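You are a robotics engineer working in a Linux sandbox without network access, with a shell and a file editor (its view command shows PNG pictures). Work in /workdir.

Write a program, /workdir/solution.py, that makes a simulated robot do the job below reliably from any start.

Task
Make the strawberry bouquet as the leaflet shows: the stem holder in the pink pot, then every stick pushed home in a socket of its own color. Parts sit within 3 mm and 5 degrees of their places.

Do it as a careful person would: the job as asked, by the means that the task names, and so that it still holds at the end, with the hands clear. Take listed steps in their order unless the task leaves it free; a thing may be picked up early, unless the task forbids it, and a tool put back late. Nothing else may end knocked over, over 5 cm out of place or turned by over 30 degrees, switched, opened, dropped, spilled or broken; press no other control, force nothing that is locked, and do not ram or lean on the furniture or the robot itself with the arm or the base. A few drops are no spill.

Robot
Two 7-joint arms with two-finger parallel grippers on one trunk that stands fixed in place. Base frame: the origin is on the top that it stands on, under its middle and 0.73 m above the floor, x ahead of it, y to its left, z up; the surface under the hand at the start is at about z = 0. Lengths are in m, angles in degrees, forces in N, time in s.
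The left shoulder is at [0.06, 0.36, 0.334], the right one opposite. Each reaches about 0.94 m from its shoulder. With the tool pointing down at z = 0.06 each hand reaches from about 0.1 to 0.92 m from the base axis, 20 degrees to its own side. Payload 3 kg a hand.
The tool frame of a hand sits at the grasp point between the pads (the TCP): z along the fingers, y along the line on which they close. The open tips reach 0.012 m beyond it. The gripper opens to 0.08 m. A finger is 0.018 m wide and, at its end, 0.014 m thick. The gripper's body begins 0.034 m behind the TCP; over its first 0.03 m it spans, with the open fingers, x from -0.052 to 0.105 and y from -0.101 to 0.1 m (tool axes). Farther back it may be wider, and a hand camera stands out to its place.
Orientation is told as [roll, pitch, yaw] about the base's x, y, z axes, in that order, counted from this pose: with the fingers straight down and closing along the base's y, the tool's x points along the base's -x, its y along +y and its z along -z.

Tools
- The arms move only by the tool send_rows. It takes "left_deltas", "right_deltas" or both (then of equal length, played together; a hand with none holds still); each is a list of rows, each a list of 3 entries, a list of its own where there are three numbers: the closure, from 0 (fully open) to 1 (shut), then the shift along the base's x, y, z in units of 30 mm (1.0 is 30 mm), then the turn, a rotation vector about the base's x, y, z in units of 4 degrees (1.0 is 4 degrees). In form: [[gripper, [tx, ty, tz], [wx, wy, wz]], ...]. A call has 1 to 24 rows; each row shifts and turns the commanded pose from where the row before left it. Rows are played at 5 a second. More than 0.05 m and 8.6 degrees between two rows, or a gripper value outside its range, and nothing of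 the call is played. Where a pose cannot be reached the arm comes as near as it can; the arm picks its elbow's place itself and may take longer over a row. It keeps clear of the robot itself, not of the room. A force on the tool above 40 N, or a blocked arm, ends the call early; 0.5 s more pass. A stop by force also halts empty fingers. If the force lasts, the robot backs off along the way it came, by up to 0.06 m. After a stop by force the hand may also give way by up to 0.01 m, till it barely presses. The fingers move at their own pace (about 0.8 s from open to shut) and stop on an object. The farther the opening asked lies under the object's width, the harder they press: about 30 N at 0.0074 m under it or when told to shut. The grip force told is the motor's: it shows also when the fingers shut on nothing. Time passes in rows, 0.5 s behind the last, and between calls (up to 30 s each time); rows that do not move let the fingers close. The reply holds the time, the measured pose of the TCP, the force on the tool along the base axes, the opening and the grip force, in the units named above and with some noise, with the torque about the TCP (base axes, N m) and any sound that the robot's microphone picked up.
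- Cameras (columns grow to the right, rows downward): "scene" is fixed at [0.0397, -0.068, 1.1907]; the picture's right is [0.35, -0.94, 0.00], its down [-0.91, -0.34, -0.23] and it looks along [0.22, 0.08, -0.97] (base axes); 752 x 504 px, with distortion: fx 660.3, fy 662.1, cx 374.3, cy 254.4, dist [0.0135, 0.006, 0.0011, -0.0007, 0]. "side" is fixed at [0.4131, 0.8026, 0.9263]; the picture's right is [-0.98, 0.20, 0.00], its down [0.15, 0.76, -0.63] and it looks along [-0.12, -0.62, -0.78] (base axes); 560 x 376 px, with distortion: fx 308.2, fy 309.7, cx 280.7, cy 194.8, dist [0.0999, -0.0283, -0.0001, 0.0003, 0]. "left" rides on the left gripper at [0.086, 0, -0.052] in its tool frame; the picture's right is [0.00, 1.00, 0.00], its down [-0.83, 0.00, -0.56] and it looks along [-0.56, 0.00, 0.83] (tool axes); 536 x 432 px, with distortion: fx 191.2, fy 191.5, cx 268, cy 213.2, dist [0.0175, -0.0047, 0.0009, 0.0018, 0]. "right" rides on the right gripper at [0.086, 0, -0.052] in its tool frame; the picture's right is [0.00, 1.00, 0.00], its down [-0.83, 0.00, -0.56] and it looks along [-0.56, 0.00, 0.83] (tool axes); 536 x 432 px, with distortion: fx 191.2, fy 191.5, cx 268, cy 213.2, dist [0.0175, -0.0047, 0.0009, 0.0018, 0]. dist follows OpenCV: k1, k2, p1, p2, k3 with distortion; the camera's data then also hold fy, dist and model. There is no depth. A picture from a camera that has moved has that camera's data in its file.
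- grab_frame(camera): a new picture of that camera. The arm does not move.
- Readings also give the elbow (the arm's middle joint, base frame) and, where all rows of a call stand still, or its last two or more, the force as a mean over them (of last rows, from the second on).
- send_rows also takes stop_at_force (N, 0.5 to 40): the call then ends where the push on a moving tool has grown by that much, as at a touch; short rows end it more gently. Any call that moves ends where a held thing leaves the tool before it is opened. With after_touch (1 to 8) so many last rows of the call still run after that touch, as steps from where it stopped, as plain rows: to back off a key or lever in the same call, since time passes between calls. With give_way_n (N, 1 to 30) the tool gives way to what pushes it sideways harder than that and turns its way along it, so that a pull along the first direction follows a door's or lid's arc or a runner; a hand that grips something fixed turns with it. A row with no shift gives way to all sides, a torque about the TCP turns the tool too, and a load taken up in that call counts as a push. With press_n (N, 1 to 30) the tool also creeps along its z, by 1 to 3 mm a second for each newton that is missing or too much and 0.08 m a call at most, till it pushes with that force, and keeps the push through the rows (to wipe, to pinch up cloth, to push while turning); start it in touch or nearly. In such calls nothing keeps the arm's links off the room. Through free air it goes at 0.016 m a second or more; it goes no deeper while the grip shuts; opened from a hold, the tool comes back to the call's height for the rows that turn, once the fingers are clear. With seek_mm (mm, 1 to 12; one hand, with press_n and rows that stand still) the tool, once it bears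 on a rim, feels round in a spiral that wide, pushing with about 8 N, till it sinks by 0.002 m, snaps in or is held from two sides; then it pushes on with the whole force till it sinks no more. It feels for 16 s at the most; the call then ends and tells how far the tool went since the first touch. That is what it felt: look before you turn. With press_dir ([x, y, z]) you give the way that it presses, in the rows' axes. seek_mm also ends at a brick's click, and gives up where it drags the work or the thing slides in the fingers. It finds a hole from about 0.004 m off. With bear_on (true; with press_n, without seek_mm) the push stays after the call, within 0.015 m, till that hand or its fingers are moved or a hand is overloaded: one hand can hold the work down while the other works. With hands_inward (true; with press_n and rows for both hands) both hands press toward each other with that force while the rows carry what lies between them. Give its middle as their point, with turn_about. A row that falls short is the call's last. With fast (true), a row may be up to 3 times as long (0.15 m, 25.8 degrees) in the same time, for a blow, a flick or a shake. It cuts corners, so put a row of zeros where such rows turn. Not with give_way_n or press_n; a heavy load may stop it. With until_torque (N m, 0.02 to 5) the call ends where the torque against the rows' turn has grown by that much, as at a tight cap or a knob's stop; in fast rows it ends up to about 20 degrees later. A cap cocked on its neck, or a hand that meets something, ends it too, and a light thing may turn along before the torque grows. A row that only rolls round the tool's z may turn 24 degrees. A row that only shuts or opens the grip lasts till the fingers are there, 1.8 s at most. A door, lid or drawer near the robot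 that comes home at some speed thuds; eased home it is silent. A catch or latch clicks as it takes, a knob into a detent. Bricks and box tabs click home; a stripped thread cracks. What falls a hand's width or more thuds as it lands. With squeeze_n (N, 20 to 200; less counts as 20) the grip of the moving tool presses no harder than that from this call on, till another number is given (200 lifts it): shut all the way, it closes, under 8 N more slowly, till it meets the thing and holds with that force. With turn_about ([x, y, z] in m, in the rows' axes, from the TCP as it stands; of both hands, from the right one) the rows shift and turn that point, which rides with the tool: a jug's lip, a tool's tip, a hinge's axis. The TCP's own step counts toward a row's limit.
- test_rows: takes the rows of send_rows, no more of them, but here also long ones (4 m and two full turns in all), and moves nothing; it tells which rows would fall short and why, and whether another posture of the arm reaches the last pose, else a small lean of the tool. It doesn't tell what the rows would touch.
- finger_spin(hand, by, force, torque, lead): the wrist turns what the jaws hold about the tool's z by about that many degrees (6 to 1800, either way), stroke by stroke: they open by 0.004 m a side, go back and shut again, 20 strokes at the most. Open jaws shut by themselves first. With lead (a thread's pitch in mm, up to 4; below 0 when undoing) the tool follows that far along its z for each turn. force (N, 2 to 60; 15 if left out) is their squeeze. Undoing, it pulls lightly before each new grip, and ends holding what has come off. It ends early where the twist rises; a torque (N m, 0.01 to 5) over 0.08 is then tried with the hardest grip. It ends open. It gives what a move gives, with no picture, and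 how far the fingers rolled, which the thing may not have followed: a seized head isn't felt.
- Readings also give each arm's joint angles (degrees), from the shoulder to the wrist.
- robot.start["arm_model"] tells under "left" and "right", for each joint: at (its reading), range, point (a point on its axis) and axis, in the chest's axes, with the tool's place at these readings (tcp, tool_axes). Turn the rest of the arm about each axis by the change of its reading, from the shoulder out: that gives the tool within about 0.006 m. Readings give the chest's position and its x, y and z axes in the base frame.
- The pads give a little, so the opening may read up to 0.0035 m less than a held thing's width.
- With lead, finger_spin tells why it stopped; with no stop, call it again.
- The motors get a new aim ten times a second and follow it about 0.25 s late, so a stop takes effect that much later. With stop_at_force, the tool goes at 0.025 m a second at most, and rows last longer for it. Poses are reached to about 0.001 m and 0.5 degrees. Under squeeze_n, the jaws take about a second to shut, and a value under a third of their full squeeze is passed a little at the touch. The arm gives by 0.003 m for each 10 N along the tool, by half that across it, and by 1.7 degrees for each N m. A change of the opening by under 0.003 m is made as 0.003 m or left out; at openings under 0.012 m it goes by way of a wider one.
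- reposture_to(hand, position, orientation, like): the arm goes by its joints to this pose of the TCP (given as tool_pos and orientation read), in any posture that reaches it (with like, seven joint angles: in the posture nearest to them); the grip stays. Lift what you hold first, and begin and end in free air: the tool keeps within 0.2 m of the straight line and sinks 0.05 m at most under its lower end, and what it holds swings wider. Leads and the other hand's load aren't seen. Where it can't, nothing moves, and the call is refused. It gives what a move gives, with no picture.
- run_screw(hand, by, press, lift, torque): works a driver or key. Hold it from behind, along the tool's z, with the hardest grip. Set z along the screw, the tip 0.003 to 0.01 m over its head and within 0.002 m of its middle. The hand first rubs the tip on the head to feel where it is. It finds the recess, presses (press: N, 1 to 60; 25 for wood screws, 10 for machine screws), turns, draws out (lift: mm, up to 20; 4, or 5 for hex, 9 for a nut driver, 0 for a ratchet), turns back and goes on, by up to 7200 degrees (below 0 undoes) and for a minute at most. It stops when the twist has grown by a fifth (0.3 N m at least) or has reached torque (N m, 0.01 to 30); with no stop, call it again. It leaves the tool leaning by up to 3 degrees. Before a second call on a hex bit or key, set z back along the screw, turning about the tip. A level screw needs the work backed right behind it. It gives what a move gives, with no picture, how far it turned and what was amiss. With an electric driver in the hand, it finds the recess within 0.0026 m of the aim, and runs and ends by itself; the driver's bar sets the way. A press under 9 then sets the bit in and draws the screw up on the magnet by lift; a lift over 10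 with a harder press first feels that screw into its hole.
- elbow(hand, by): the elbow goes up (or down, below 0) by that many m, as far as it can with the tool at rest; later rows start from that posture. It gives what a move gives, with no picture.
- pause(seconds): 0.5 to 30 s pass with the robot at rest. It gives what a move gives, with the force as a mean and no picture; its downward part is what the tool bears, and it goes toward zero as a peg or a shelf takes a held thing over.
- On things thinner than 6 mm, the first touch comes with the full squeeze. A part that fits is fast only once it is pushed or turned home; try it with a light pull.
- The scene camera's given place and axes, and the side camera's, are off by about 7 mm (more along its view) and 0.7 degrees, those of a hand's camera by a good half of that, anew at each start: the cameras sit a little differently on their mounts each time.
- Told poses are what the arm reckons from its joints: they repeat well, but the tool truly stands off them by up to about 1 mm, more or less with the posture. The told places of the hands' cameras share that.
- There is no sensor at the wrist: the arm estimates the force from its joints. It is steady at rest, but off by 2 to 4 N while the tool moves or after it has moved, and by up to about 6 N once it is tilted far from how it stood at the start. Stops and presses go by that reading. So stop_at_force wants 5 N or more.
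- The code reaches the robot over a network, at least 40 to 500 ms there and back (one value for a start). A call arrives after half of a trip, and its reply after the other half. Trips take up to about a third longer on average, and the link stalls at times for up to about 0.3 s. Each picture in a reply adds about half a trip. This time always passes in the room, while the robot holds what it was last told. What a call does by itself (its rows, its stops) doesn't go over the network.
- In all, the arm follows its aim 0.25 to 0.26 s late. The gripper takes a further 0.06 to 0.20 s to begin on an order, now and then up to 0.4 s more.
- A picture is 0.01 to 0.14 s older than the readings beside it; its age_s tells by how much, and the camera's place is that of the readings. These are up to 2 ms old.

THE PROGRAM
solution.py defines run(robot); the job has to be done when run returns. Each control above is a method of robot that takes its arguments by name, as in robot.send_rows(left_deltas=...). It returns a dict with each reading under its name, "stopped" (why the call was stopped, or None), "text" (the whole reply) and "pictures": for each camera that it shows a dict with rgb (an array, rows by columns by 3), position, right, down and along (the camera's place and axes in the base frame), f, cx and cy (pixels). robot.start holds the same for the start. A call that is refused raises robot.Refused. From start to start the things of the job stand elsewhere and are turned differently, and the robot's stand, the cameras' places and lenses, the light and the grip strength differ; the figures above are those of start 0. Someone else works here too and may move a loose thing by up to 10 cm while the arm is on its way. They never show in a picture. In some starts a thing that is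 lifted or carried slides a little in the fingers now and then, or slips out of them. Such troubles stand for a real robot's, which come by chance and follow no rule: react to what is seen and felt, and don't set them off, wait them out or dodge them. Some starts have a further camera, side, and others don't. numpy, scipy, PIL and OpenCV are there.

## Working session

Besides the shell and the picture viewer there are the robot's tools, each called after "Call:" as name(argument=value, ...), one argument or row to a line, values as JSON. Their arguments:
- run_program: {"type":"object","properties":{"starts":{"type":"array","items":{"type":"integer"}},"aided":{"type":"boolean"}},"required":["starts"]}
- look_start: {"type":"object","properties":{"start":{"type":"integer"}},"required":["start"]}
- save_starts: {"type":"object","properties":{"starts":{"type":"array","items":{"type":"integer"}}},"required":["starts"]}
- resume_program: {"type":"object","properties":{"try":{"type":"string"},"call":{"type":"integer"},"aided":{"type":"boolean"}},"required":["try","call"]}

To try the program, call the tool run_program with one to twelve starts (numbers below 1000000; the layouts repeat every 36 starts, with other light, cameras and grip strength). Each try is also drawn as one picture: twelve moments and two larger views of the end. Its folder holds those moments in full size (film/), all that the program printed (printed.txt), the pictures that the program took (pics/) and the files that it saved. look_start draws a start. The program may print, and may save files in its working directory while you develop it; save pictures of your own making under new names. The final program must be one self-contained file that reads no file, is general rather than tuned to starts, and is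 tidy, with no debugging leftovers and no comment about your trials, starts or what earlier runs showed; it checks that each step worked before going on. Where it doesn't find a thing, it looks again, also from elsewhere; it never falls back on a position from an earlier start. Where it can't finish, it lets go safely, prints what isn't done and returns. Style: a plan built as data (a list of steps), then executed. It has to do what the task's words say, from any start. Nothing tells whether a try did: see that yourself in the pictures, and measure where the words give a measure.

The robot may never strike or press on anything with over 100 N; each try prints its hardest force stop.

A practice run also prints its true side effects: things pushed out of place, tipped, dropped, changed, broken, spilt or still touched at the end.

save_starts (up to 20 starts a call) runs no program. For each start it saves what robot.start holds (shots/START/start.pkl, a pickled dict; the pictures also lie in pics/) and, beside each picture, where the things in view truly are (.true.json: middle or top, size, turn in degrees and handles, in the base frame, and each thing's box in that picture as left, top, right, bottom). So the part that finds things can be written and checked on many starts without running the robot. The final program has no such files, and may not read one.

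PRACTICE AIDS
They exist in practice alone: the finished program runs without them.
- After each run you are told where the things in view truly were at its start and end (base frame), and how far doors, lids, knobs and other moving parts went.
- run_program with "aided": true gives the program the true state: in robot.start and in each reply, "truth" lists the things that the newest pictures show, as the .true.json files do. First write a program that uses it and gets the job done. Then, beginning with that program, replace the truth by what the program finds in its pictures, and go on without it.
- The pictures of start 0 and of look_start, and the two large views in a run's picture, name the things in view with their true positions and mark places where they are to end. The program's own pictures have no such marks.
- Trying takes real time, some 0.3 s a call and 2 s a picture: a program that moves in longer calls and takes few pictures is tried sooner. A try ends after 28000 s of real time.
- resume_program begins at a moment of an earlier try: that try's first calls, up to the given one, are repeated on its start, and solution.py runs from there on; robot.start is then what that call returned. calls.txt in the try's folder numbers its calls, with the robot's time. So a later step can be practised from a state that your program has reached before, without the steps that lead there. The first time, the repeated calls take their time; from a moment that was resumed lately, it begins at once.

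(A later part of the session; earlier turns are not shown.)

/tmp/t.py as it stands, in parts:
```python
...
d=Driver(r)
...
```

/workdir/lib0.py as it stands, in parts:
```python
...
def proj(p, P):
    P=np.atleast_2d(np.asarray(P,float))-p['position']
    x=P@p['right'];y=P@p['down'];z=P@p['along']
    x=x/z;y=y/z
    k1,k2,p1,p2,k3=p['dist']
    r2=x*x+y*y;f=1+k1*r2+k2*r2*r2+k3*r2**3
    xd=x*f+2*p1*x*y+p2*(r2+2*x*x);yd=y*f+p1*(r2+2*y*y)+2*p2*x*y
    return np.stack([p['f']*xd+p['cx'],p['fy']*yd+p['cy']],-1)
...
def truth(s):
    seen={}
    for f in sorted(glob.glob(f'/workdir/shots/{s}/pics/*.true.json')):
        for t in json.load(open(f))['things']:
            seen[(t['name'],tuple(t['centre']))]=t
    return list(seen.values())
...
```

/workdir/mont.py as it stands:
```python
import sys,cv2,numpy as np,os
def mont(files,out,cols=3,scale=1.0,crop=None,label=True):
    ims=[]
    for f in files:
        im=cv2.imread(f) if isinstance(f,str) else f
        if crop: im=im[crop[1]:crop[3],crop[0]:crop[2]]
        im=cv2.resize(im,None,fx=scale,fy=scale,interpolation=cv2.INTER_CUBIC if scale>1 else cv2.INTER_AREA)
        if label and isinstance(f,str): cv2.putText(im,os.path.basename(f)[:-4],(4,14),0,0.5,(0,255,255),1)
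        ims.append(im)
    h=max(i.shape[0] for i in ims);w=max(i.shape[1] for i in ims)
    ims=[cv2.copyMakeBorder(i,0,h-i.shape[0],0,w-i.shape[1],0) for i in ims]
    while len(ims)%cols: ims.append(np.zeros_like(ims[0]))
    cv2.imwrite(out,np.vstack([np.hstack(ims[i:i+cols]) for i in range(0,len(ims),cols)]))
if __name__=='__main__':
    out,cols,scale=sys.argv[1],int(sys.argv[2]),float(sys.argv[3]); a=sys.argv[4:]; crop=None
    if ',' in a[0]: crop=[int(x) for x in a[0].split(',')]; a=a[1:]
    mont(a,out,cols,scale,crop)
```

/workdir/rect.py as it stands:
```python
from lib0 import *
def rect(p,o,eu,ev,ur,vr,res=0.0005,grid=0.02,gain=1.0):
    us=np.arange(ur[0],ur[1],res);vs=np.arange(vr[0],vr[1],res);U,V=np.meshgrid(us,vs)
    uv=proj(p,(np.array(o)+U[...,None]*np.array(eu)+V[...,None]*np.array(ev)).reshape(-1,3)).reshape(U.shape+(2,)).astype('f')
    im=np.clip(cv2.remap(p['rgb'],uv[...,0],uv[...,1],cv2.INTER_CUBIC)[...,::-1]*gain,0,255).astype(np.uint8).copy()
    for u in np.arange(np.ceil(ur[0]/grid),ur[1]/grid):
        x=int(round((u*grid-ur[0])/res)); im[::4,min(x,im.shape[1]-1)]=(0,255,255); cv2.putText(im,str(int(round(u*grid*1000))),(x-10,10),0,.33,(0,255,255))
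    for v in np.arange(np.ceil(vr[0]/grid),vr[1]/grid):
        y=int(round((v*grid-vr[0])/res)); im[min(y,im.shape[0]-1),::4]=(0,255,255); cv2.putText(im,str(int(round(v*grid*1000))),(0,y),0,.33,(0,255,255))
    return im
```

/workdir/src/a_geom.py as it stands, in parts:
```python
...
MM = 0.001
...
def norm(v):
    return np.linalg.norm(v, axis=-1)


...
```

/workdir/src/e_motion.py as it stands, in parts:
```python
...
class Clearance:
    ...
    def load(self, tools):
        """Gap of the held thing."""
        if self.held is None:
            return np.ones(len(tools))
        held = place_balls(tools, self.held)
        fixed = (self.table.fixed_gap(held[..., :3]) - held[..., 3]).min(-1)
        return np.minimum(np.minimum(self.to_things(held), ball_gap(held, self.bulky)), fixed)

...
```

```bash
cd /workdir && cat base_ex.py ex_common.py ex2.py; cat runs/005_start21/calls.txt | head -60 | tr '\n' ';'; python3 -c "
import json;d=json.load(open('shots/2/pics/000_scene.true.json'));print(d.keys());[print(t) for t in d['things'][:5]]"
```

```text
import numpy as np, time, cv2, pickle
from scipy.spatial.transform import Rotation as Rot
R0=np.diag([-1.,1,-1])
def R_of(o): return Rot.from_euler('xyz',o,degrees=True).as_matrix()@R0
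def rpy_of(R): return Rot.from_matrix(R@R0).as_euler('xyz',degrees=True)
def unit(v): v=np.asarray(v,float); return v/np.linalg.norm(v)
CAM_P=np.array([0.086,0,-0.052])
CAM_R=np.array([[0,1,0],[-0.828,0,-0.5607],[-0.5607,0,0.828]]).T
def tool_for_view(cam,target,down):
    a=unit(np.array(target)-np.array(cam)); d=np.array(down,float); d=unit(d-a*(d@a)); r=np.cross(d,a)
    R=np.stack([r,d,a],1)@CAM_R.T
    R=Rot.from_matrix(R).as_matrix()
    return np.array(cam)-R@CAM_P,R
class Bot:
    def __init__(s,robot):
        s.r=robot; s.last=robot.start; s.g={'left':0.,'right':0.}
    def pose(s,h): return np.array(s.last[h+'_tool_pos']),R_of(s.last[h+'_orientation'])
    def rows(s,h,p,R,g=None,step=0.03,ang=6):
        p0,R0_=s.pose(h)
        if R is None: R=R0_
        if g is not None: s.g[h]=g
        d=np.array(p)-p0; w=Rot.from_matrix(R@R0_.T).as_rotvec(degrees=True)
        n=max(1,int(np.ceil(max(np.linalg.norm(d)/step,np.linalg.norm(w)/ang))))
        return [[s.g[h],list(d/n/0.03),list(w/n/4)]]*n
    def go(s,h,p,R=None,g=None,step=0.03,ang=6,show=False,**kw):
        rows=s.rows(h,p,R,g,step,ang)
        for i in range(0,len(rows),24):
            s.last=s.r.send_rows(**{h+'_deltas':rows[i:i+24]},**kw)
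            if s.last['stopped']: print('STOP',s.last['stopped']); break
        p1,R1=s.pose(h)
        if show: print(s.last['text'])
        print(h,'t',s.last['time_s'],'err mm',np.round((p1-p)*1000,1),'deg',None if R is None else np.round(Rot.from_matrix(R1@R.T).magnitude()*57.3,2),'F',s.last[h+'_force'],'open',s.last[h+'_opening'],'q',s.last[h+'_joint angles'],list(s.last.get('pictures',{})))
        return s.last
    def view(s,h,cam,target,down):
        p,R=tool_for_view(cam,target,down); s.go(h,p,R); return s.pic(h)
    def pic(s,c):
        r=s.r.grab_frame(camera=c); return r
def q_of(b,h): return canon(h,b.last[h+'_joint angles'])
def best_q(b,h,p,R):
    n,Q=ik(h,np.array(p,float),R,np.radians(np.arange(-204,116,1.)))
    if not len(Q): return None
    P,_=fk(h,Q)
    c=((Q-q_of(b,h))**2).sum(1)*.1-5*P[:,3,2]+100*(P[:,3,1]<-.48)+Q[:,0]**2*.3
    return Q[c.argmin()]
def jump(b,h,p,R):
    q=best_q(b,h,p,R)
    if q is None: print('NO IK',h,p); return False
    t0=b.last['time_s'];q0=q_of(b,h)
    try: b.last=b.r.reposture_to(hand=h,position=[float(x) for x in p],orientation=[float(x) for x in rpy_of(R)],like=[float(x) for x in reading(h,q)])
    except b.r.Refused as e: print('REFUSED',h,np.round(reading(h,q)),e); return False
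    p1,R1=b.pose(h)
    print('jump',h,'dq',round(np.degrees(np.abs(q-q0).max())),'dt',round(b.last['time_s']-t0,1),'qerr',np.round(np.degrees(q_of(b,h)-q),1),'err',np.round((p1-p)*1000,1),b.last['stopped'],[l for l in b.last['text'].split('\n') if not l.startswith(('left_','right_','chest','time_s')) and 'joints allow' not in l])
    return True
def frame(z,x):
    z=unit(z);x=np.array(x,float);x=unit(x-z*(x@z));return np.stack([x,np.cross(z,x),z],1)
def run(robot):
    b=Bot(robot)
    def tr(name,cam='scene'):
        r=b.pic(cam); L=[t for t in r['truth'] if t['name'].startswith(name)]
        for t in L[:1]: print('   TRUTH',t)
        return L
    T={t['name']:t for t in robot.start['truth']}
    H=np.array(T['stem holder']['centre']); P=np.array(T['pink pot']['centre']); G=np.array(T['gold strawberry skewer']['centre'])
    b.go('right',[0.45,-0.3,0.35],R0)
    for d in ([0,0,0],[0,0,0],[.01,0,0],[.01,0,0],[.01,0,0],[0,0,0],[-.03,0,0],[0,0,0]):
        b.last=robot.send_rows(right_deltas=[[0,d,[0,0,0]]]); print(d,b.last['time_s'],b.last['right_tool_pos'],b.last['right_orientation'])
    b.go('left',[H[0],H[1],0.12],R_of([0,0,3]),g=0.6)
    b.go('left',[H[0],H[1],0.047],R_of([0,0,3]),step=0.015)
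    b.pic('left')
    b.go('left',[H[0],H[1],0.047],None,g=1,show=True)
    b.go('left',[H[0],H[1],0.15],None)
    b.last=robot.pause(seconds=1);print(b.last['left_force'])
    tr('stem','left')
    b.go('left',[P[0],P[1],0.15],None)
    h=np.array(tr('stem','left')[0]['centre']); p,R=b.pose('left')
    b.go('left',[p[0]+P[0]-h[0],p[1]+P[1]-h[1],0.13],None)
    p,R=b.pose('left')
    b.go('left',[p[0],p[1],0.06],None,step=0.005,stop_at_force=6,show=True)
    tr('stem','left')
    p,R=b.pose('left')
    b.go('left',p,None,g=0.6)
    b.go('left',[p[0],p[1],0.2],None)
    Hh=tr('stem','left')[0];tr('pink pot')
    b.view('left',[P[0],P[1],0.19],P,[1,0,0])
    b.go('left',[0.35,0.25,0.3],R0)
    b.go('right',[G[0],G[1],0.22],R_of([0,0,45]),g=0.35)
    b.pic('right')
    b.go('right',[G[0],G[1],0.125],None,step=0.015)
    b.pic('right')
    b.go('right',[G[0],G[1],0.125],None,g=1,squeeze_n=20,show=True)
    b.pic('right')
    b.go('right',[G[0],G[1],0.16],None,step=0.005,show=True)
    b.go('right',[G[0],G[1],0.30],None)
    tr('gold','right')
    S=np.array(Hh['centre']); S[2]=Hh['foot_top_z'][1]
    b.go('right',[S[0],S[1],S[2]+0.14],R0)
    g=tr('gold','right')[0]
    p,R=b.pose('right')
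    b.go('right',p+S+[0,0,0.005]-[g['centre'][0],g['centre'][1],g['foot_top_z'][0]],None)
    tr('gold','right')
    b.view('left',S+[0,0.2,0.1],S+[0,0,0.06],[0,0,1])
    for i in range(24):
        b.last=robot.send_rows(right_deltas=[[1,[0,0,-0.002/0.03],[0,0,0]]]); print(i,b.last['right_tool_pos'],b.last['right_force'],b.last['right_opening'],b.last['stopped'],[l for l in b.last['text'].split('\n') if 'sound' in l or 'hear' in l])
        if b.last['right_force'][2]>25: break
    print(b.last['text'])
    tr('gold','right'); b.pic('left')
    p,R=b.pose('right')
    b.go('right',p,None,g=0.35)
    b.go('right',p+[0,0,0.06],None)
    tr('gold','right'); b.pic('left')
1 2.1 s send_rows;2 3.3 s send_rows;3 4.4 s send_rows;4 5.6 s send_rows;5 6.7 s send_rows;6 7.9 s send_rows;7 9.0 s send_rows;8 10.2 s send_rows;9 11.4 s send_rows;10 14.1 s send_rows;11 16.1 s send_rows;12 16.6 s grab_frame;13 18.5 s send_rows;14 20.3 s send_rows;15 22.3 s pause;16 22.8 s grab_frame;17 25.4 s send_rows;18 25.9 s grab_frame;19 27.3 s send_rows;20 30.0 s send_rows;21 30.6 s grab_frame;22 32.3 s send_rows;23 34.1 s send_rows;24 34.6 s grab_frame;25 35.3 s grab_frame;26 37.7 s send_rows;27 38.2 s grab_frame;28 41.8 s send_rows;29 44.5 s send_rows;30 45.0 s grab_frame;31 47.7 s send_rows;32 48.1 s grab_frame;33 50.0 s send_rows;34 50.5 s grab_frame;35 52.7 s send_rows;36 54.4 s send_rows;37 54.9 s grab_frame;38 58.0 s send_rows;39 58.4 s grab_frame;40 59.8 s send_rows;41 60.2 s grab_frame;42 63.8 s send_rows;43 64.2 s grab_frame;44 65.6 s send_rows;45 66.8 s send_rows;46 68.0 s send_rows;47 69.2 s send_rows;48 70.6 s send_rows;49 71.7 s send_rows;50 72.9 s send_rows;51 74.0 s send_rows;52 75.2 s send_rows;53 76.4 s send_rows;54 77.6 s send_rows;55 78.8 s send_rows;56 80.0 s send_rows;57 81.1 s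 send_rows;58 82.3 s send_rows;59 83.5 s send_rows;60 84.9 s send_rows;dict_keys(['time_s', 'things'])
{'name': 'pink pot', 'centre': [0.286, -0.135, 0.038], 'size': [0.132, 0.13, 0.076], 'yaw': -77.0, 'tilt': 0, 'foot_top_z': [0.0, 0.076], 'box': [380, 220, 466, 303]}
{'name': 'stem holder', 'centre': [0.443, 0.029, 0.028], 'size': [0.109, 0.109, 0.055], 'yaw': -100.0, 'tilt': 0, 'foot_top_z': [0.0, 0.055], 'box': [283, 158, 349, 222]}
{'name': 'gold strawberry skewer', 'centre': [0.329, -0.39, 0.077], 'size': [0.034, 0.034, 0.143], 'yaw': 121.0, 'tilt': 1, 'foot_top_z': [0.006, 0.149], 'box': [573, 199, 605, 235]}
{'name': 'white strawberry skewer', 'centre': [0.201, -0.353, 0.022], 'size': [0.034, 0.034, 0.143], 'yaw': 20.0, 'tilt': 100, 'foot_top_z': [-0.011, 0.056], 'box': [520, 304, 606, 323]}
{'name': 'white strawberry skewer', 'centre': [0.306, -0.259, 0.022], 'size': [0.034, 0.034, 0.143], 'yaw': 144.0, 'tilt': 100, 'foot_top_z': [-0.011, 0.056], 'box': [468, 221, 523, 288]}
```

```bash
cd /workdir && cat > dev/ex4.py <<'E'
def run(robot):
    s=robot.start
    print({k:s[k] for k in s if k not in('pictures','text','truth','arm_model')})
    def mv(d,step=.004,**k):
        n=max(1,int(np.ceil(norm(np.array(d))/step)))
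        return robot.send_rows(right_deltas=[[1,list(np.array(d)/n/.03),[0,0,0]]]*n,**k)
    def tr():
        r=robot.grab_frame(camera='left')
        print('    ',[(t['name'][:4],t['centre'],t['tilt'],t['foot_top_z']) for t in r['truth'] if t['name'][:6] in('gold s','stem h','pink p')])
    r=mv([0,0,0]);p0=np.array(r['right_tool_pos']);print(p0);tr()
    for ax in (1,0):
      for o in (1,-1,2,-2,3,-3,4,-4):
        d=np.zeros(3);d[ax]=o*MM
        r=mv(p0+d-r['right_tool_pos'],.01)
        a=np.array(r['right_tool_pos'])
        r=mv([0,0,-.014],.002,stop_at_force=6)
        print(ax,o,'at',np.round((a-p0)*1e3,1),'end',np.round((r['right_tool_pos']-p0)*1e3,1),r['right_force'],r['right_moment'],r['right_opening'],r['stopped'])
        if abs(o)>=3: tr()
        r=mv([0,0,p0[2]-r['right_tool_pos'][2]],.01)
    r=mv(p0-r['right_tool_pos'],.01)
    r=mv([0,0,-.045],.002,stop_at_force=8);print(r['text'])
    for i in range(4):
        r=mv([0,0,-.002]);print(r['right_tool_pos'],r['right_force'],[l for l in r['text'].split('\n') if not l.startswith(('left_','right_','chest','time_s'))])
    tr()
    for i in range(8):
        r=mv([0,0,.003]);print(r['right_tool_pos'],r['right_force'])
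    tr()
E
cat src/a_geom.py dev/ex4.py > solution.py
```

```text
(no output)
```

Call:
resume_program(
  try="005_start21",
  call=42,
  aided=true,
)

```text
start 21: the program ran to its end; ended at 165 s after 74 calls; force stops 0; side effects: posy pearled0 is still touched; pressed on wallx- with the arm or base; picture: runs/010_start21/film.png
truly, at the start (base frame, m): pink pot middle [0.256, -0.04, 0.038], turned 114.0 degrees; stem holder middle [0.422, 0.064, 0.028], turned -87.0 degrees; gold strawberry skewer middle [0.329, -0.29, 0.077], turned 121.0 degrees; white strawberry skewer middle [0.27, -0.23, 0.077], turned 175.0 degrees; white strawberry skewer middle [0.27, -0.291, 0.077], turned 18.0 degrees; white strawberry skewer middle [0.272, -0.351, 0.077], turned -60.0 degrees; white strawberry skewer middle [0.253, -0.168, 0.022], turned -30.0 degrees; pink strawberry skewer middle [0.25, 0.351, 0.063], turned -111.0 degrees; pink strawberry skewer middle [0.255, 0.293, 0.063], turned -95.0 degrees; pink strawberry skewer middle [0.258, 0.231, 0.063], turned 150.0 degrees; pink strawberry skewer middle [0.26, 0.171, 0.063], turned -3.0 degrees; pink strawberry skewer middle [0.31, 0.356, 0.063], turned 134.0 degrees; pink strawberry skewer middle [0.313, 0.294, 0.063], turned -126.0 degrees; pink strawberry skewer middle [0.315, 0.236, 0.063], turned -81.0 degrees; pink strawberry skewer middle [0.274, 0.081, 0.023], turned -74.0 degrees; chocolate heart pick middle [0.331, -0.348, 0.084], turned 92.0 degrees
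truly, at the end (base frame, m): pink pot middle [0.256, -0.04, 0.038], turned 114.0 degrees; stem holder middle [0.256, -0.041, 0.078], turned -87.0 degrees; gold strawberry skewer middle [0.253, -0.042, 0.192], turned 77.0 degrees; white strawberry skewer middle [0.27, -0.23, 0.077], turned 175.0 degrees; white strawberry skewer middle [0.27, -0.291, 0.077], turned 18.0 degrees; white strawberry skewer middle [0.272, -0.351, 0.077], turned -60.0 degrees; white strawberry skewer middle [0.253, -0.168, 0.022], turned -30.0 degrees; pink strawberry skewer middle [0.25, 0.351, 0.063], turned -111.0 degrees; pink strawberry skewer middle [0.255, 0.293, 0.063], turned -95.0 degrees; pink strawberry skewer middle [0.258, 0.231, 0.063], turned 150.0 degrees; pink strawberry skewer middle [0.26, 0.171, 0.063], turned -3.0 degrees; pink strawberry skewer middle [0.31, 0.356, 0.063], turned 134.0 degrees; pink strawberry skewer middle [0.313, 0.294, 0.063], turned -126.0 degrees; pink strawberry skewer middle [0.315, 0.236, 0.063], turned -81.0 degrees; pink strawberry skewer middle [0.274, 0.081, 0.023], turned -74.0 degrees; chocolate heart pick middle [0.331, -0.348, 0.084], turned 92.0 degrees
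 0.076]), ('stem', [0.256, -0.041, 0.078], 0, [0.05, 0.105]), ('gold', [0.249, -0.043, 0.168], 4, [0.095, 0.24])]
time_s: 149.3
left_tool_pos: [0.2901, 0.1262, 0.254]
left_orientation: [-9.7, -28.9, -54.1]
left_force: [0.9, 1.4, 1.5]
left_moment: [-0.3, 0.17, -0.14]
left_opening: 0.0317
left_grip_force: 0.0
left_joint angles: [-15.4, -82.2, 59.7, 173.6, 89.5, 82.8, -69.6]
left_elbow: [-0.2181, 0.2102, 0.4178]
right_tool_pos: [0.2561, -0.04, 0.2363]
right_orientation: [-0.4, -0.1, -0.3]
right_force: [-1.6, -0.2, -0.1]
right_moment: [-0.02, -0.07, -0.01]
right_opening: 0.0293
right_grip_force: 19.7
right_joint angles: [77.1, -23.0, -19.5, 156.8, -10.9, 45.8, 67.1]
right_elbow: [0.0751, -0.417, 0.655]
right joints allow a turn about the tool's z of: [60.0, -310.0]
chest position: [0.0, 0.0001, 0.3339]
chest axes: [[1.0, 0.0, 0.0], [0.0, 1.0, 0.0], [0.0, 0.0, 1.0]]
hardest press of base, trunk or arm so far: 479 N
stops so far: 1
stopped in row 6 (right hand): the force on the tool changed by as much as was asked; the commanded pose now lies on the row's line, as far along as the tool got
[0.2555, -0.0402, 0.2362] [-1.8, -0.5, 4.6] ["right joints allow a turn about the tool's z of: [60.0, -310.0]", 'hardest press of base, trunk or arm so far: 479 N', 'stops so far: 1']
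[0.2557, -0.0393, 0.2361] [0.2, -2.1, 9.0] ["right joints allow a turn about the tool's z of: [60.0, -310.0]", 'hardest press of base, trunk or arm so far: 479 N', 'stops so far: 1']
[0.2562, -0.0394, 0.236] [0.8, -1.5, 12.9] ["right joints allow a turn about the tool's z of: [60.0, -310.0]", 'hardest press of base, trunk or arm so far: 479 N', 'stops so far: 1']
[0.2567, -0.038, 0.2359] [2.1, -1.1, 17.0] ["right joints allow a turn about the tool's z of: [60.0, -310.0]", 'hardest press of base, trunk or arm so far: 479 N', 'stops so far: 1']
     [('pink', [0.256, -0.04, 0.038], 0, [0.0, 0.076]), ('stem', [0.256, -0.041, 0.077], 0, [0.05, 0.105]), ('gold', [0.254, -0.041, 0.176], 5, [0.103, 0.249])]
[0.2564, -0.0383, 0.236] [1.9, 0.1, 10.6]
[0.2558, -0.0393, 0.2363] [1.9, 2.1, 3.8]
[0.2558, -0.0399, 0.2371] [0.9, 0.8, -1.4]
[0.2558, -0.0398, 0.2404] [-0.3, 0.6, -2.0]
[0.2554, -0.0399, 0.2433] [-0.3, 1.4, -1.4]
[0.2556, -0.0399, 0.2463] [0.7, 1.4, -1.0]
[0.2556, -0.0401, 0.2492] [1.2, 1.2, -1.1]
[0.2556, -0.0398, 0.2522] [2.3, 1.3, 0.0]
     [('pink', [0.256, -0.04, 0.038], 0, [0.0, 0.076]), ('stem', [0.256, -0.041, 0.078], 0, [0.05, 0.105]), ('gold', [0.253, -0.042, 0.192], 4, [0.119, 0.265])]
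```

```bash
cd /workdir && sed -n 2,28p runs/010_start21/printed.txt | sed "s/stopped in row \([0-9]*\).*/STOP\1/; s/('pink', \[0.256, -0.04, 0.038\], 0, \[0.0, 0.076\]), //" | cut -c1-200; ls runs/010_start21/pics | tail -4
```

```text
[ 0.2557 -0.0404  0.2416]
     [('stem', [0.256, -0.041, 0.078], 0, [0.05, 0.105]), ('gold', [0.256, -0.041, 0.183], 1, [0.111, 0.255])]
1 1 at [ 0.5  1.4 -0.1] end [  0.2   1.1 -13.8] [-0.3, -0.3, -0.6] [0.09, 0.04, -0.02] 0.0302 None
1 -1 at [-0.2 -0.5  0.4] end [ -0.3  -0.3 -13.9] [1.3, 0.7, 0.1] [-0.06, 0.1, -0.04] 0.03 None
1 2 at [-0.5  2.5  0.1] end [ -0.1   3.1 -13.5] [0.3, 0.7, -0.6] [-0.18, 0.04, -0.08] 0.0298 None
1 -2 at [ 0.5 -1.9 -0.1] end [ 1.3 -1.7 -5.6] [1.5, -0.9, 0.0] [0.09, 0.18, 0.0] 0.0298 STOP5
1 3 at [-0.8  3.  -0.3] end [ -0.1   3.3 -14.3] [-0.3, 0.4, -1.3] [-0.02, -0.06, -0.09] 0.0297 None
     [('stem', [0.256, -0.041, 0.078], 0, [0.05, 0.105]), ('gold', [0.255, -0.038, 0.168], 2, [0.096, 0.24])]
1 -3 at [ 0.5 -3.2 -0.7] end [ 0.6 -2.3 -5.5] [0.9, -0.8, 2.2] [0.19, 0.2, 0.06] 0.0297 STOP5
     [('stem', [0.256, -0.041, 0.078], 0, [0.05, 0.105]), ('gold', [0.256, -0.044, 0.176], 2, [0.104, 0.248])]
1 4 at [ 0.   4.5 -0.2] end [  0.5   4.6 -13.3] [-0.2, 1.3, -1.1] [-0.17, 0.09, -0.03] 0.0296 None
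     [('stem', [0.256, -0.041, 0.078], 0, [0.05, 0.105]), ('gold', [0.256, -0.037, 0.168], 2, [0.096, 0.24])]
1 -4 at [ 0.1 -3.6 -0.2] end [ 0.3 -3.  -5.4] [0.2, -0.9, 1.5] [0.1, 0.09, 0.0] 0.0296 STOP5
     [('stem', [0.256, -0.041, 0.078], 0, [0.05, 0.105]), ('gold', [0.255, -0.045, 0.176], 2, [0.104, 0.248])]
0 1 at [ 1.4 -0.5 -0.3] end [ 1.7 -0.5 -5.6] [0.6, 1.0, 1.4] [-0.08, 0.1, -0.09] 0.0295 STOP5
0 -1 at [-1.2  0.5 -0.5] end [-1.7  0.6 -5.2] [0.9, 0.7, 0.4] [-0.07, 0.17, -0.07] 0.0294 STOP6
0 2 at [ 2.1 -0.1  0.4] end [ 2.4  0.5 -5.6] [2.5, -0.1, 0.7] [-0.05, 0.35, -0.13] 0.0294 STOP5
0 -2 at [-1.8  0.8  0.2] end [-1.5  1.3 -5.4] [0.5, -1.0, 1.0] [0.07, 0.02, -0.06] 0.0294 STOP5
0 3 at [ 2.7 -1.3  0.6] end [ 3.  -0.4 -5.5] [0.5, 1.1, -1.1] [-0.09, 0.03, 0.0] 0.0294 STOP5
     [('stem', [0.256, -0.041, 0.078], 0, [0.05, 0.105]), ('gold', [0.257, -0.043, 0.176], 3, [0.104, 0.249])]
0 -3 at [-3.  -0.2  0.3] end [ -3.2   0.1 -13.8] [-0.1, 1.5, -1.5] [-0.13, 0.01, 0.0] 0.0294 None
     [('stem', [0.256, -0.041, 0.078], 0, [0.05, 0.105]), ('gold', [0.25, -0.042, 0.168], 3, [0.095, 0.241])]
0 4 at [ 3.5  0.2 -0.1] end [ 4.1  0.7 -5.4] [0.7, -0.2, 1.2] [0.04, 0.11, -0.05] 0.0293 STOP5
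     [('stem', [0.256, -0.041, 0.078], 0, [0.05, 0.105]), ('gold', [0.257, -0.042, 0.176], 4, [0.104, 0.249])]
0 -4 at [-3.8 -1.  -0.2] end [ -3.9  -0.8 -14.1] [1.4, 1.1, 0.1] [-0.17, 0.2, -0.06] 0.0293 None
     [('stem', [0.256, -0.041, 0.078], 0, [0.05, 0.105]), ('gold', [0.249, -0.043, 0.168], 4, [0.095, 0.24])]
time_s: 149.3
132_left.json
132_left.png
142_left.json
142_left.png
```

```bash
cd /workdir && mkdir -p data && for d in runs/009_start* runs/008_start2; do k=${d##*start}; mv $d/survey.pkl data/$k.pkl; done
python3 - <<'E'
import pickle
from mont import mont
L=[]
for k in (0,1,3,4,5,6,7,8,9,10,11,12):
    st,out=pickle.load(open(f'data/{k}.pkl','rb'))
    L.append(out[(6,9,10,5)[k%4]][1]['rgb'][:370,:,::-1])
mont(L,'v/a.png',4,0.9)
E
```

```text
(no output)
```

View /workdir/v/a.png

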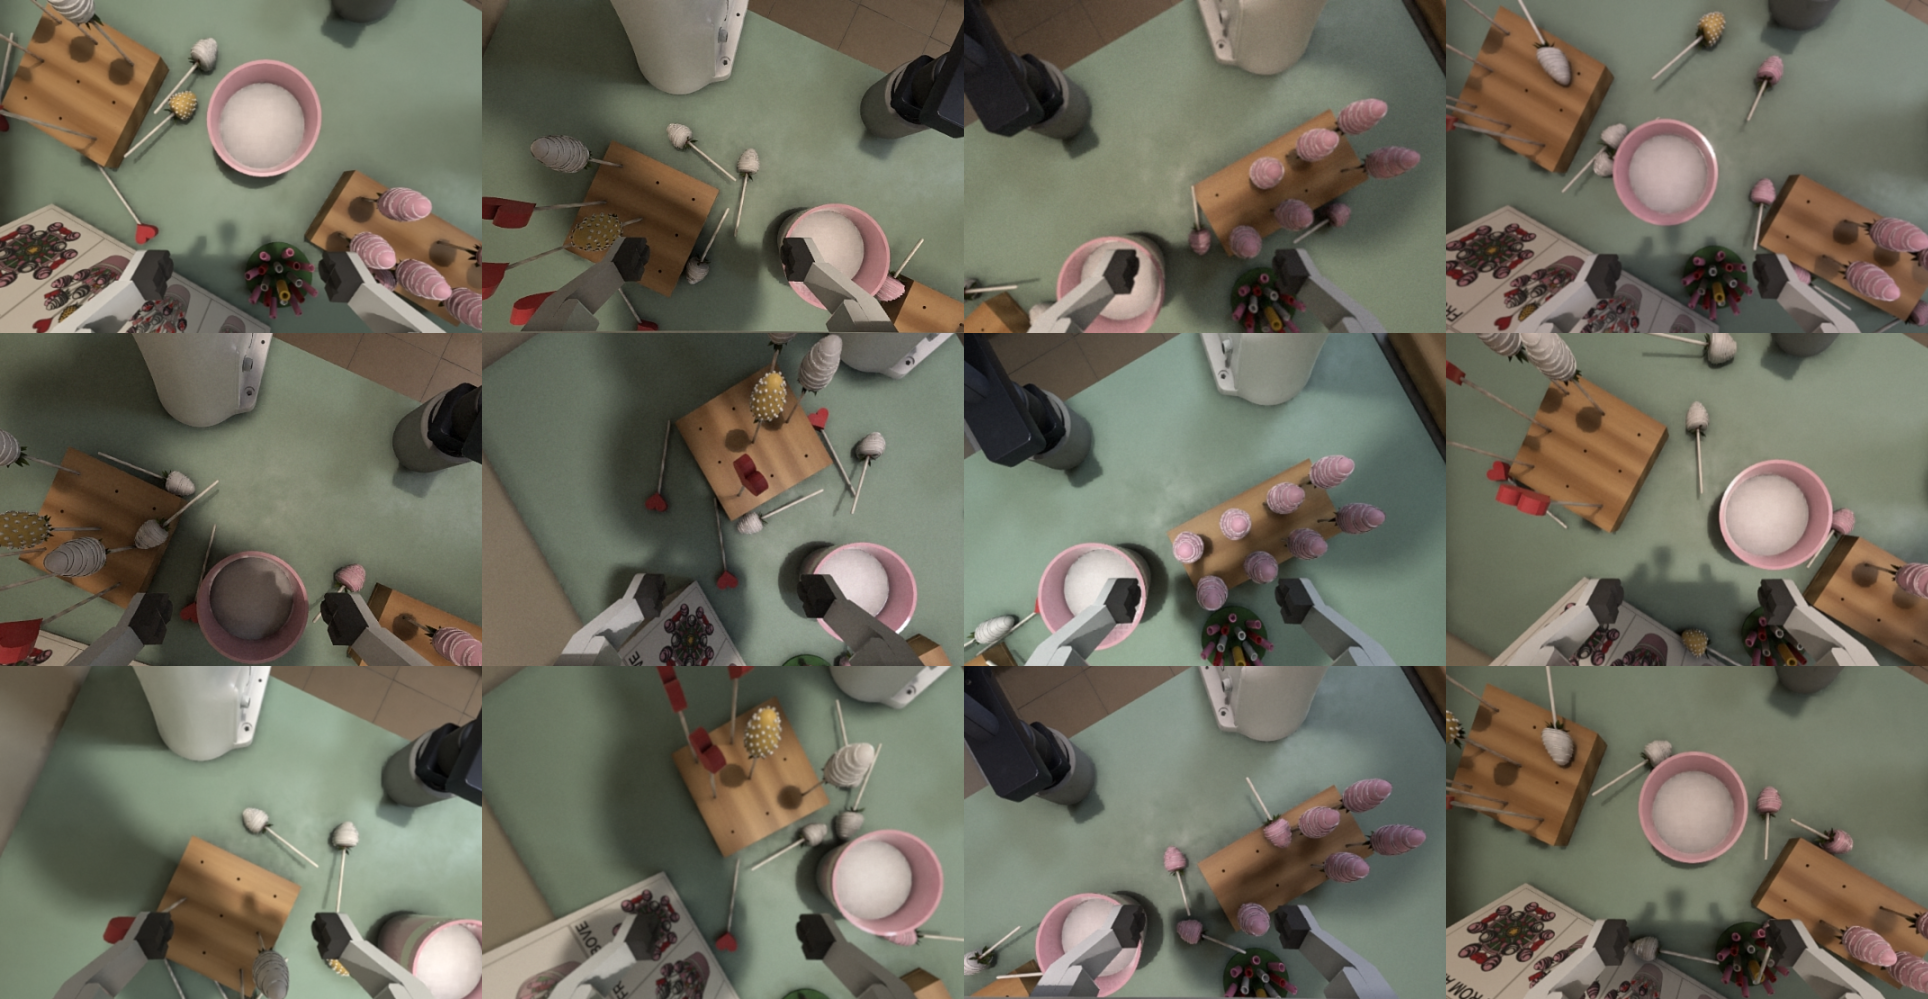

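```bash
cd /workdir && cat > dev/col.py <<'E'
import sys; sys.path.insert(0,'/workdir')
from lib0 import *
from mont import mont
cols={'gold':(0,200,255),'white':(255,255,255),'pink s':(255,0,255),'choco':(0,0,255),'wood':(0,90,160),'table':(0,200,0),'floor':(255,200,0),'pot':(160,100,255)}
ims=[]
S={k:[] for k in cols}
for k in range(13):
    st,out=pickle.load(open(f'data/{k}.pkl','rb')); T=truth(k)
    for h,p,r in out[:14]:
        im=cv2.GaussianBlur(p['rgb'].astype('f'),(0,0),1.0)+4
        L=np.log(im); u=L[...,0]-L[...,1]; v=L[...,2]-L[...,1]; g=L.mean(2)
        m=(u<-.05)&(v<-.0)&(g>3.7); m[360:]=0
        u0,v0,g0=np.median(u[m]),np.median(v[m]),np.percentile(g[m],75)
        def samp(name,P,rad,n=12):
            uv=proj(p,P)[0]; d=(np.array(P)-p['position'])@p['along']
            if d<.05 or not(10<uv[0]<526 and 10<uv[1]<255): return
            q=(uv+np.random.uniform(-1,1,(n,2))*rad*191/d).astype(int).clip(0,[535,431])
            S[name]+=list(zip(u[q[:,1],q[:,0]]-u0,v[q[:,1],q[:,0]]-v0,g[q[:,1],q[:,0]]-g0))
        ys,xs=np.nonzero(m); i=np.random.randint(len(xs),size=30); S['table']+=list(zip(u[ys[i],xs[i]]-u0,v[ys[i],xs[i]]-v0,g[ys[i],xs[i]]-g0))
        if h=='left' and k<13 and p is out[2][1] or p is out[9][1]: print(k,h,round(u0,2),round(v0,2),round(g0,2),end=' | ')
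        for t in T:
            n=[c for c in cols if t['name'].startswith(c)]
            if t['name']=='pink pot': samp('floor',t['centre'][:2]+[.05],.012)
            elif n and t['tilt']<5:
                samp(n[0],t['centre'][:2]+[t['foot_top_z'][1]-.018],.006,30 if n[0] in('gold','choco') else 8)
                samp('wood',[t['centre'][0]+.0,t['centre'][1],.03],.02,3)
for a,b,sa,sb,oa,ob in((0,1,450,600,150,560),(0,2,450,250,150,480)):
    im=np.zeros((800,900,3),np.uint8)
    for n,c in cols.items():
        A=np.array(S[n]).reshape(-1,3)
        x=(A[:,a]*sa+oa).astype(int).clip(0,899);y=((ob-A[:,b]*sb) if b==2 else (200-A[:,b]*sb)).astype(int).clip(0,799); im[y,x]=c
    for t in np.arange(-.2,1.7,.2): cv2.putText(im,'%.1f'%t,(int(t*sa+oa)-10,790),0,.4,(200,200,200))
    for t in np.arange(-1.2,1.3,.2): cv2.putText(im,'%.1f'%t,(0,int((ob if b==2 else 200)-t*sb)),0,.4,(200,200,200))
    ims.append(im)
cv2.imwrite('v/a.png',np.hstack(ims))
print()
for n in S:
    if S[n]: print(n,np.round(np.percentile(S[n],[10,50,90],0).T,2).tolist())
E
python3 dev/col.py
```

```text
0 left -0.1 -0.14 4.85 | 0 right -0.06 -0.18 4.98 | 1 left -0.07 -0.14 4.87 | 1 right -0.06 -0.18 4.87 | 2 left -0.08 -0.13 4.81 | 2 right -0.06 -0.15 5.09 | 3 left -0.07 -0.13 4.91 | 3 right -0.08 -0.23 4.8 | 4 left -0.08 -0.07 4.83 | 4 right -0.07 -0.11 4.83 | 5 left -0.1 -0.13 4.94 | 5 right -0.06 -0.16 4.83 | 6 left -0.12 -0.08 4.96 | 6 right -0.08 -0.12 4.94 | 7 left -0.14 -0.1 4.88 | 7 right -0.11 -0.13 5.01 | 8 left -0.08 -0.11 5.01 | 8 right -0.06 -0.18 4.72 | 9 left -0.14 -0.11 4.84 | 9 right -0.1 -0.15 5.07 | 10 left -0.08 -0.13 4.89 | 10 right -0.09 -0.15 4.98 | 11 left -0.09 -0.09 4.78 | 11 right -0.08 -0.14 4.87 | 12 left -0.06 -0.14 4.81 | 12 right -0.05 -0.18 4.77 | 
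gold [[0.0, 0.27, 0.33], [-0.49, -0.24, 0.02], [-0.62, -0.28, 0.0]]
white [[0.0, 0.15, 0.19], [0.01, 0.06, 0.11], [-0.44, -0.13, 0.22]]
pink s [[0.32, 0.37, 0.42], [0.13, 0.16, 0.2], [-0.36, 0.09, 0.29]]
choco [[0.03, 0.9, 1.1], [-0.06, 0.02, 0.14], [-1.16, -0.98, 0.05]]
wood [[0.28, 0.36, 0.41], [-0.3, -0.18, 0.14], [-0.93, -0.26, 0.08]]
table [[-0.02, -0.0, 0.02], [-0.03, -0.0, 0.03], [-0.63, -0.09, 0.04]]
floor [[0.14, 0.16, 0.19], [0.0, 0.09, 0.11], [-0.16, 0.42, 0.47]]
```

View /workdir/v/a.png

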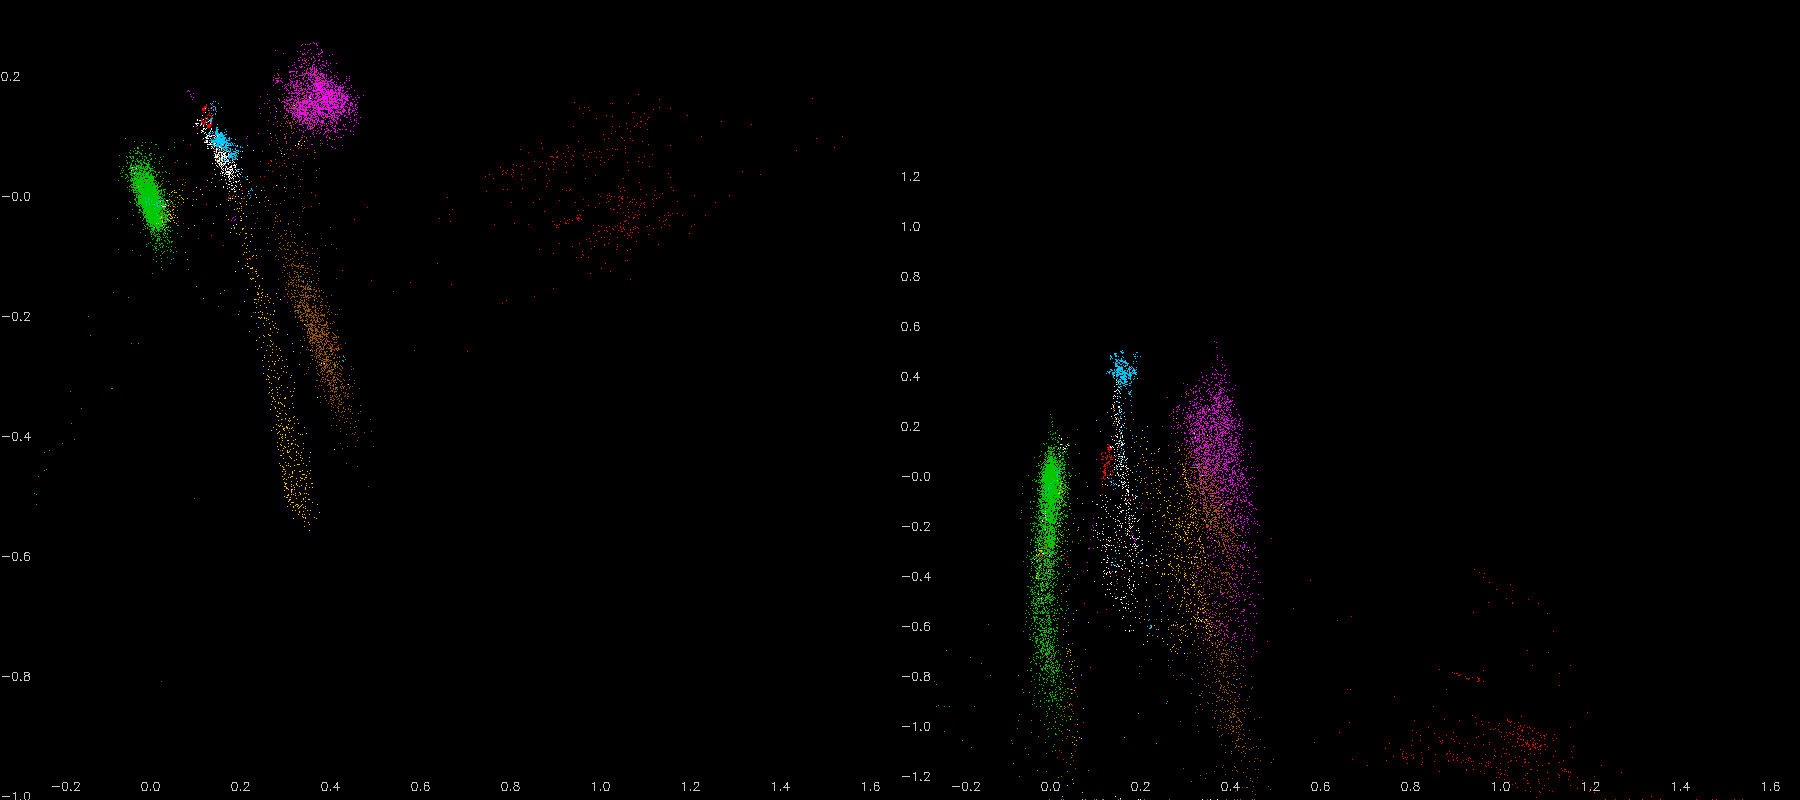

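```bash
cd /workdir && cat > dev/heads.py <<'E'
import sys; sys.path.insert(0,'/workdir')
from rect import *
from mont import mont
C={}
for k in range(13):
    st,out=pickle.load(open(f'data/{k}.pkl','rb')); T=truth(k)
    for h,p,r in out[:14]:
        for t in T:
            n=t['name'][:6]
            if n in('pink p','stem h'): continue
            if t['tilt']<5:
                c=np.array(t['centre'][:2]+[t['foot_top_z'][1]-.025]);d=c-p['position'];uv=proj(p,c)[0]
                if d@p['along']>.03 and 50<uv[0]<486 and 45<uv[1]<240 and np.linalg.norm(d[:2])>.14: C.setdefault(n,[]).append((-p['rgb'][int(uv[1]),int(uv[0]),0]/100+np.linalg.norm(d)*5,k,p,c,t))
ims=[]
for n,L in C.items():
    L.sort(key=lambda x:x[0])
    for _,k,p,c,t in L[:4]:
        d=c-p['position'];e=np.cross(d,[0,0,1]);e/=np.linalg.norm(e)
        ims.append(rect(p,c+[0,0,.025],e,[0,0,-1],(-.03,.03),(-.015,.075),res=.00027,grid=.01,gain=1.3))
mont(ims,'v/a.png',8)
E
python3 dev/heads.py; python3 -c "
from lib0 import *
p=load(3)['pictures']['left'];print({k:v for k,v in p.items() if k!='rgb'})
for t in truth(5)+truth(3): print(t['name'][:6],t['size'],t['tilt'],t['yaw'],t['foot_top_z'],end=' | ')"
```

```text
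{'position': array([0.5311, 0.2899, 0.3864]), 'right': array([ 9.0e-04,  1.0e+00, -1.7e-03]), 'down': array([8.264e-01, 2.000e-04, 5.631e-01]), 'along': array([ 0.5631, -0.0019, -0.8264]), 'f': 191.2, 'cx': 268.0, 'cy': 213.2, 'fy': 191.5, 'dist': array([ 0.0175, -0.0047,  0.0009,  0.0018,  0.    ]), 'model': 'radial', 'age_s': 0.019}
pink p [0.132, 0.13, 0.076] 0 -4.0 [0.0, 0.076] | stem h [0.109, 0.109, 0.055] 0 1.0 [0.0, 0.055] | gold s [0.034, 0.034, 0.143] 1 121.0 [0.006, 0.149] | white  [0.034, 0.034, 0.143] 88 -120.0 [0.017, 0.07] | white  [0.034, 0.034, 0.143] 100 -150.0 [-0.011, 0.056] | white  [0.034, 0.034, 0.143] 1 -60.0 [0.006, 0.149] | white  [0.034, 0.034, 0.143] 2 124.0 [0.005, 0.149] | pink s [0.035, 0.034, 0.115] 1 -112.0 [0.006, 0.121] | pink s [0.035, 0.034, 0.115] 1 -96.0 [0.005, 0.121] | pink s [0.035, 0.034, 0.115] 1 149.0 [0.006, 0.121] | pink s [0.035, 0.034, 0.115] 1 -4.0 [0.005, 0.121] | pink s [0.035, 0.034, 0.115] 1 133.0 [0.006, 0.121] | pink s [0.035, 0.034, 0.115] 104 173.0 [-0.011, 0.056] | pink s [0.035, 0.034, 0.115] 104 -112.0 [-0.011, 0.056] | pink s [0.035, 0.034, 0.115] 112 139.0 [-0.018, 0.069] | chocol [0.036, 0.012, 0.156] 90 -80.0 [0.0, 0.012] | pink p [0.132, 0.13, 0.076] 0 -16.0 [0.0, 0.076] | stem h [0.109, 0.109, 0.055] 0 91.0 [0.0, 0.055] | gold s [0.034, 0.034, 0.143] 1 133.0 [0.006, 0.149] | white  [0.034, 0.034, 0.143] 100 5.0 [-0.011, 0.056] | white  [0.034, 0.034, 0.143] 1 31.0 [0.006, 0.149] | white  [0.034, 0.034, 0.143] 2 -48.0 [0.006, 0.149] | white  [0.034, 0.034, 0.143] 100 -32.0 [-0.011, 0.056] | pink s [0.035, 0.034, 0.115] 1 -115.0 [0.006, 0.121] | pink s [0.035, 0.034, 0.115] 1 -98.0 [0.005, 0.121] | pink s [0.035, 0.034, 0.115] 1 147.0 [0.006, 0.121] | pink s [0.035, 0.034, 0.115] 104 70.0 [-0.011, 0.056] |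 pink s [0.035, 0.034, 0.115] 1 130.0 [0.006, 0.121] | pink s [0.035, 0.034, 0.115] 104 179.0 [-0.011, 0.056] | pink s [0.035, 0.034, 0.115] 1 -84.0 [0.005, 0.121] | pink s [0.035, 0.034, 0.115] 1 -115.0 [0.006, 0.121] | chocol [0.036, 0.012, 0.156] 1 104.0 [0.006, 0.163] | /workdir/dev/heads.py:13: RuntimeWarning: overflow encountered in scalar negative
  if d@p['along']>.03 and 50<uv[0]<486 and 45<uv[1]<240 and np.linalg.norm(d[:2])>.14: C.setdefault(n,[]).append((-p['rgb'][int(uv[1]),int(uv[0]),0]/100+np.linalg.norm(d)*5,k,p,c,t))
```

View /workdir/v/a.png

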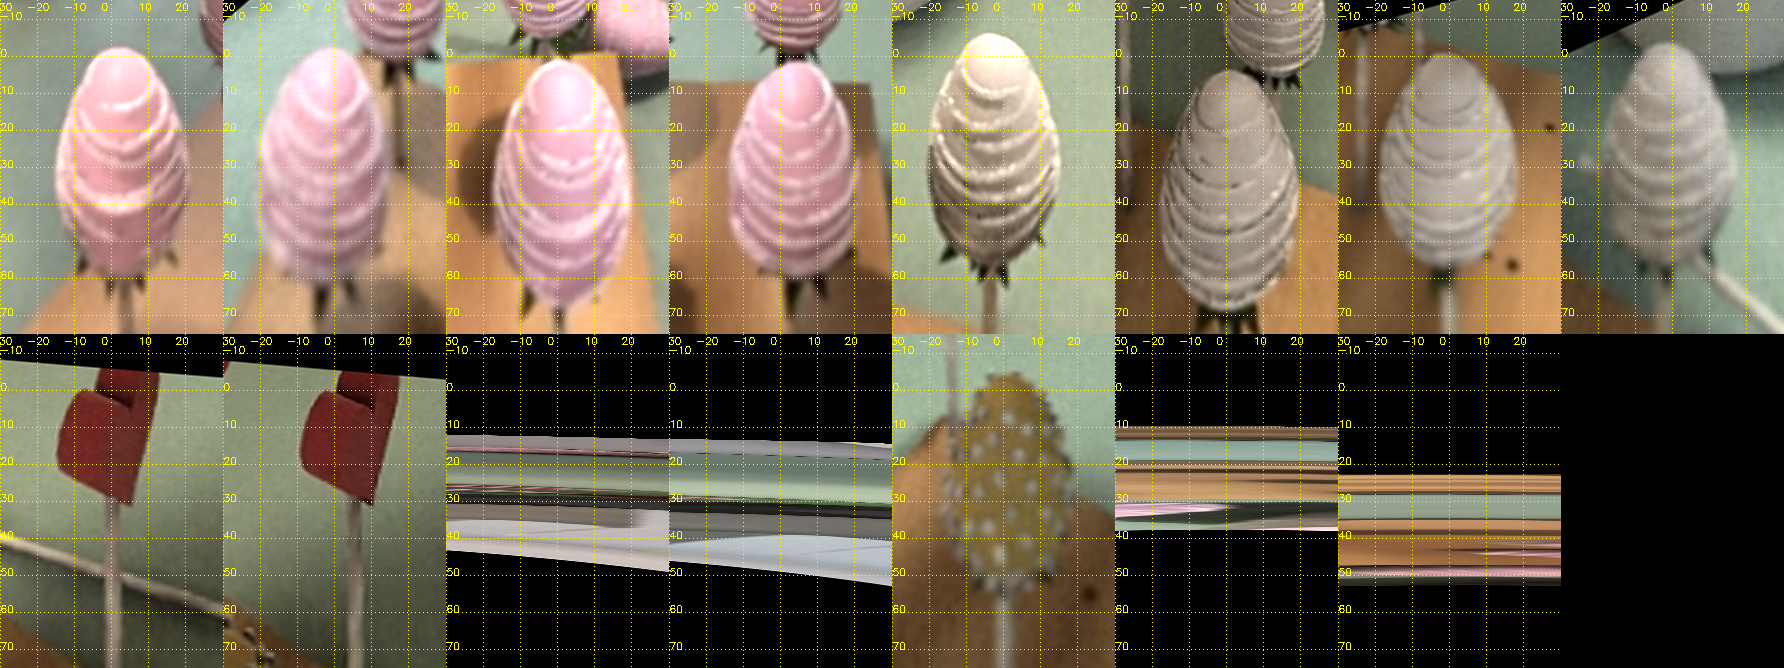

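```bash
cd /workdir && cat > dev/col2.py <<'E'
import sys; sys.path.insert(0,'/workdir')
from lib0 import *
from mont import mont
ims=[]
for k,i in((3,4),(7,13),(9,13),(6,4)):
    st,out=pickle.load(open(f'data/{k}.pkl','rb')); T=truth(k); p=out[i][1]
    c=[t['centre'] for t in T if t['name']=='stem holder'][0]; x,y=proj(p,c)[0].astype(int)
    im=cv2.GaussianBlur(p['rgb'].astype('f'),(0,0),.7)+4
    L=np.log(im); u=L[...,0]-L[...,1]; v=L[...,2]-L[...,1]; g=L.mean(2)
    m=(u<-.02)&(v<-.0)&(g>3.7); m[360:]=0
    u-=np.median(u[m]);v-=np.median(v[m]);a=u+v/3
    s=np.s_[y-50:y+50,x-50:x+50]
    ims.append(cv2.resize(np.clip(p['rgb'][s][...,::-1]*1.5,0,255).astype('u1'),None,fx=4.5,fy=4.5,interpolation=cv2.INTER_CUBIC))
    sc=np.zeros((450,450,3),'u1'); X=((a[s]+.6)*200).astype(int).clip(0,449);Y=((.6-v[s])*200).astype(int).clip(0,449); sc[Y,X]=np.clip(p['rgb'][s][...,::-1]*3.,0,255)
    for t in np.arange(-.4,1.7,.2): cv2.putText(sc,'%.1f'%t,(int((t+.6)*200)-10,445),0,.35,(200,200,200))
    for t in np.arange(-1.4,.6,.2): cv2.putText(sc,'%.1f'%t,(0,int((.6-t)*200)),0,.35,(200,200,200))
    ims.append(sc)
mont(ims[::2]+ims[1::2],'v/a.png',4)
E
python3 dev/col2.py
```

```text
(no output)
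```

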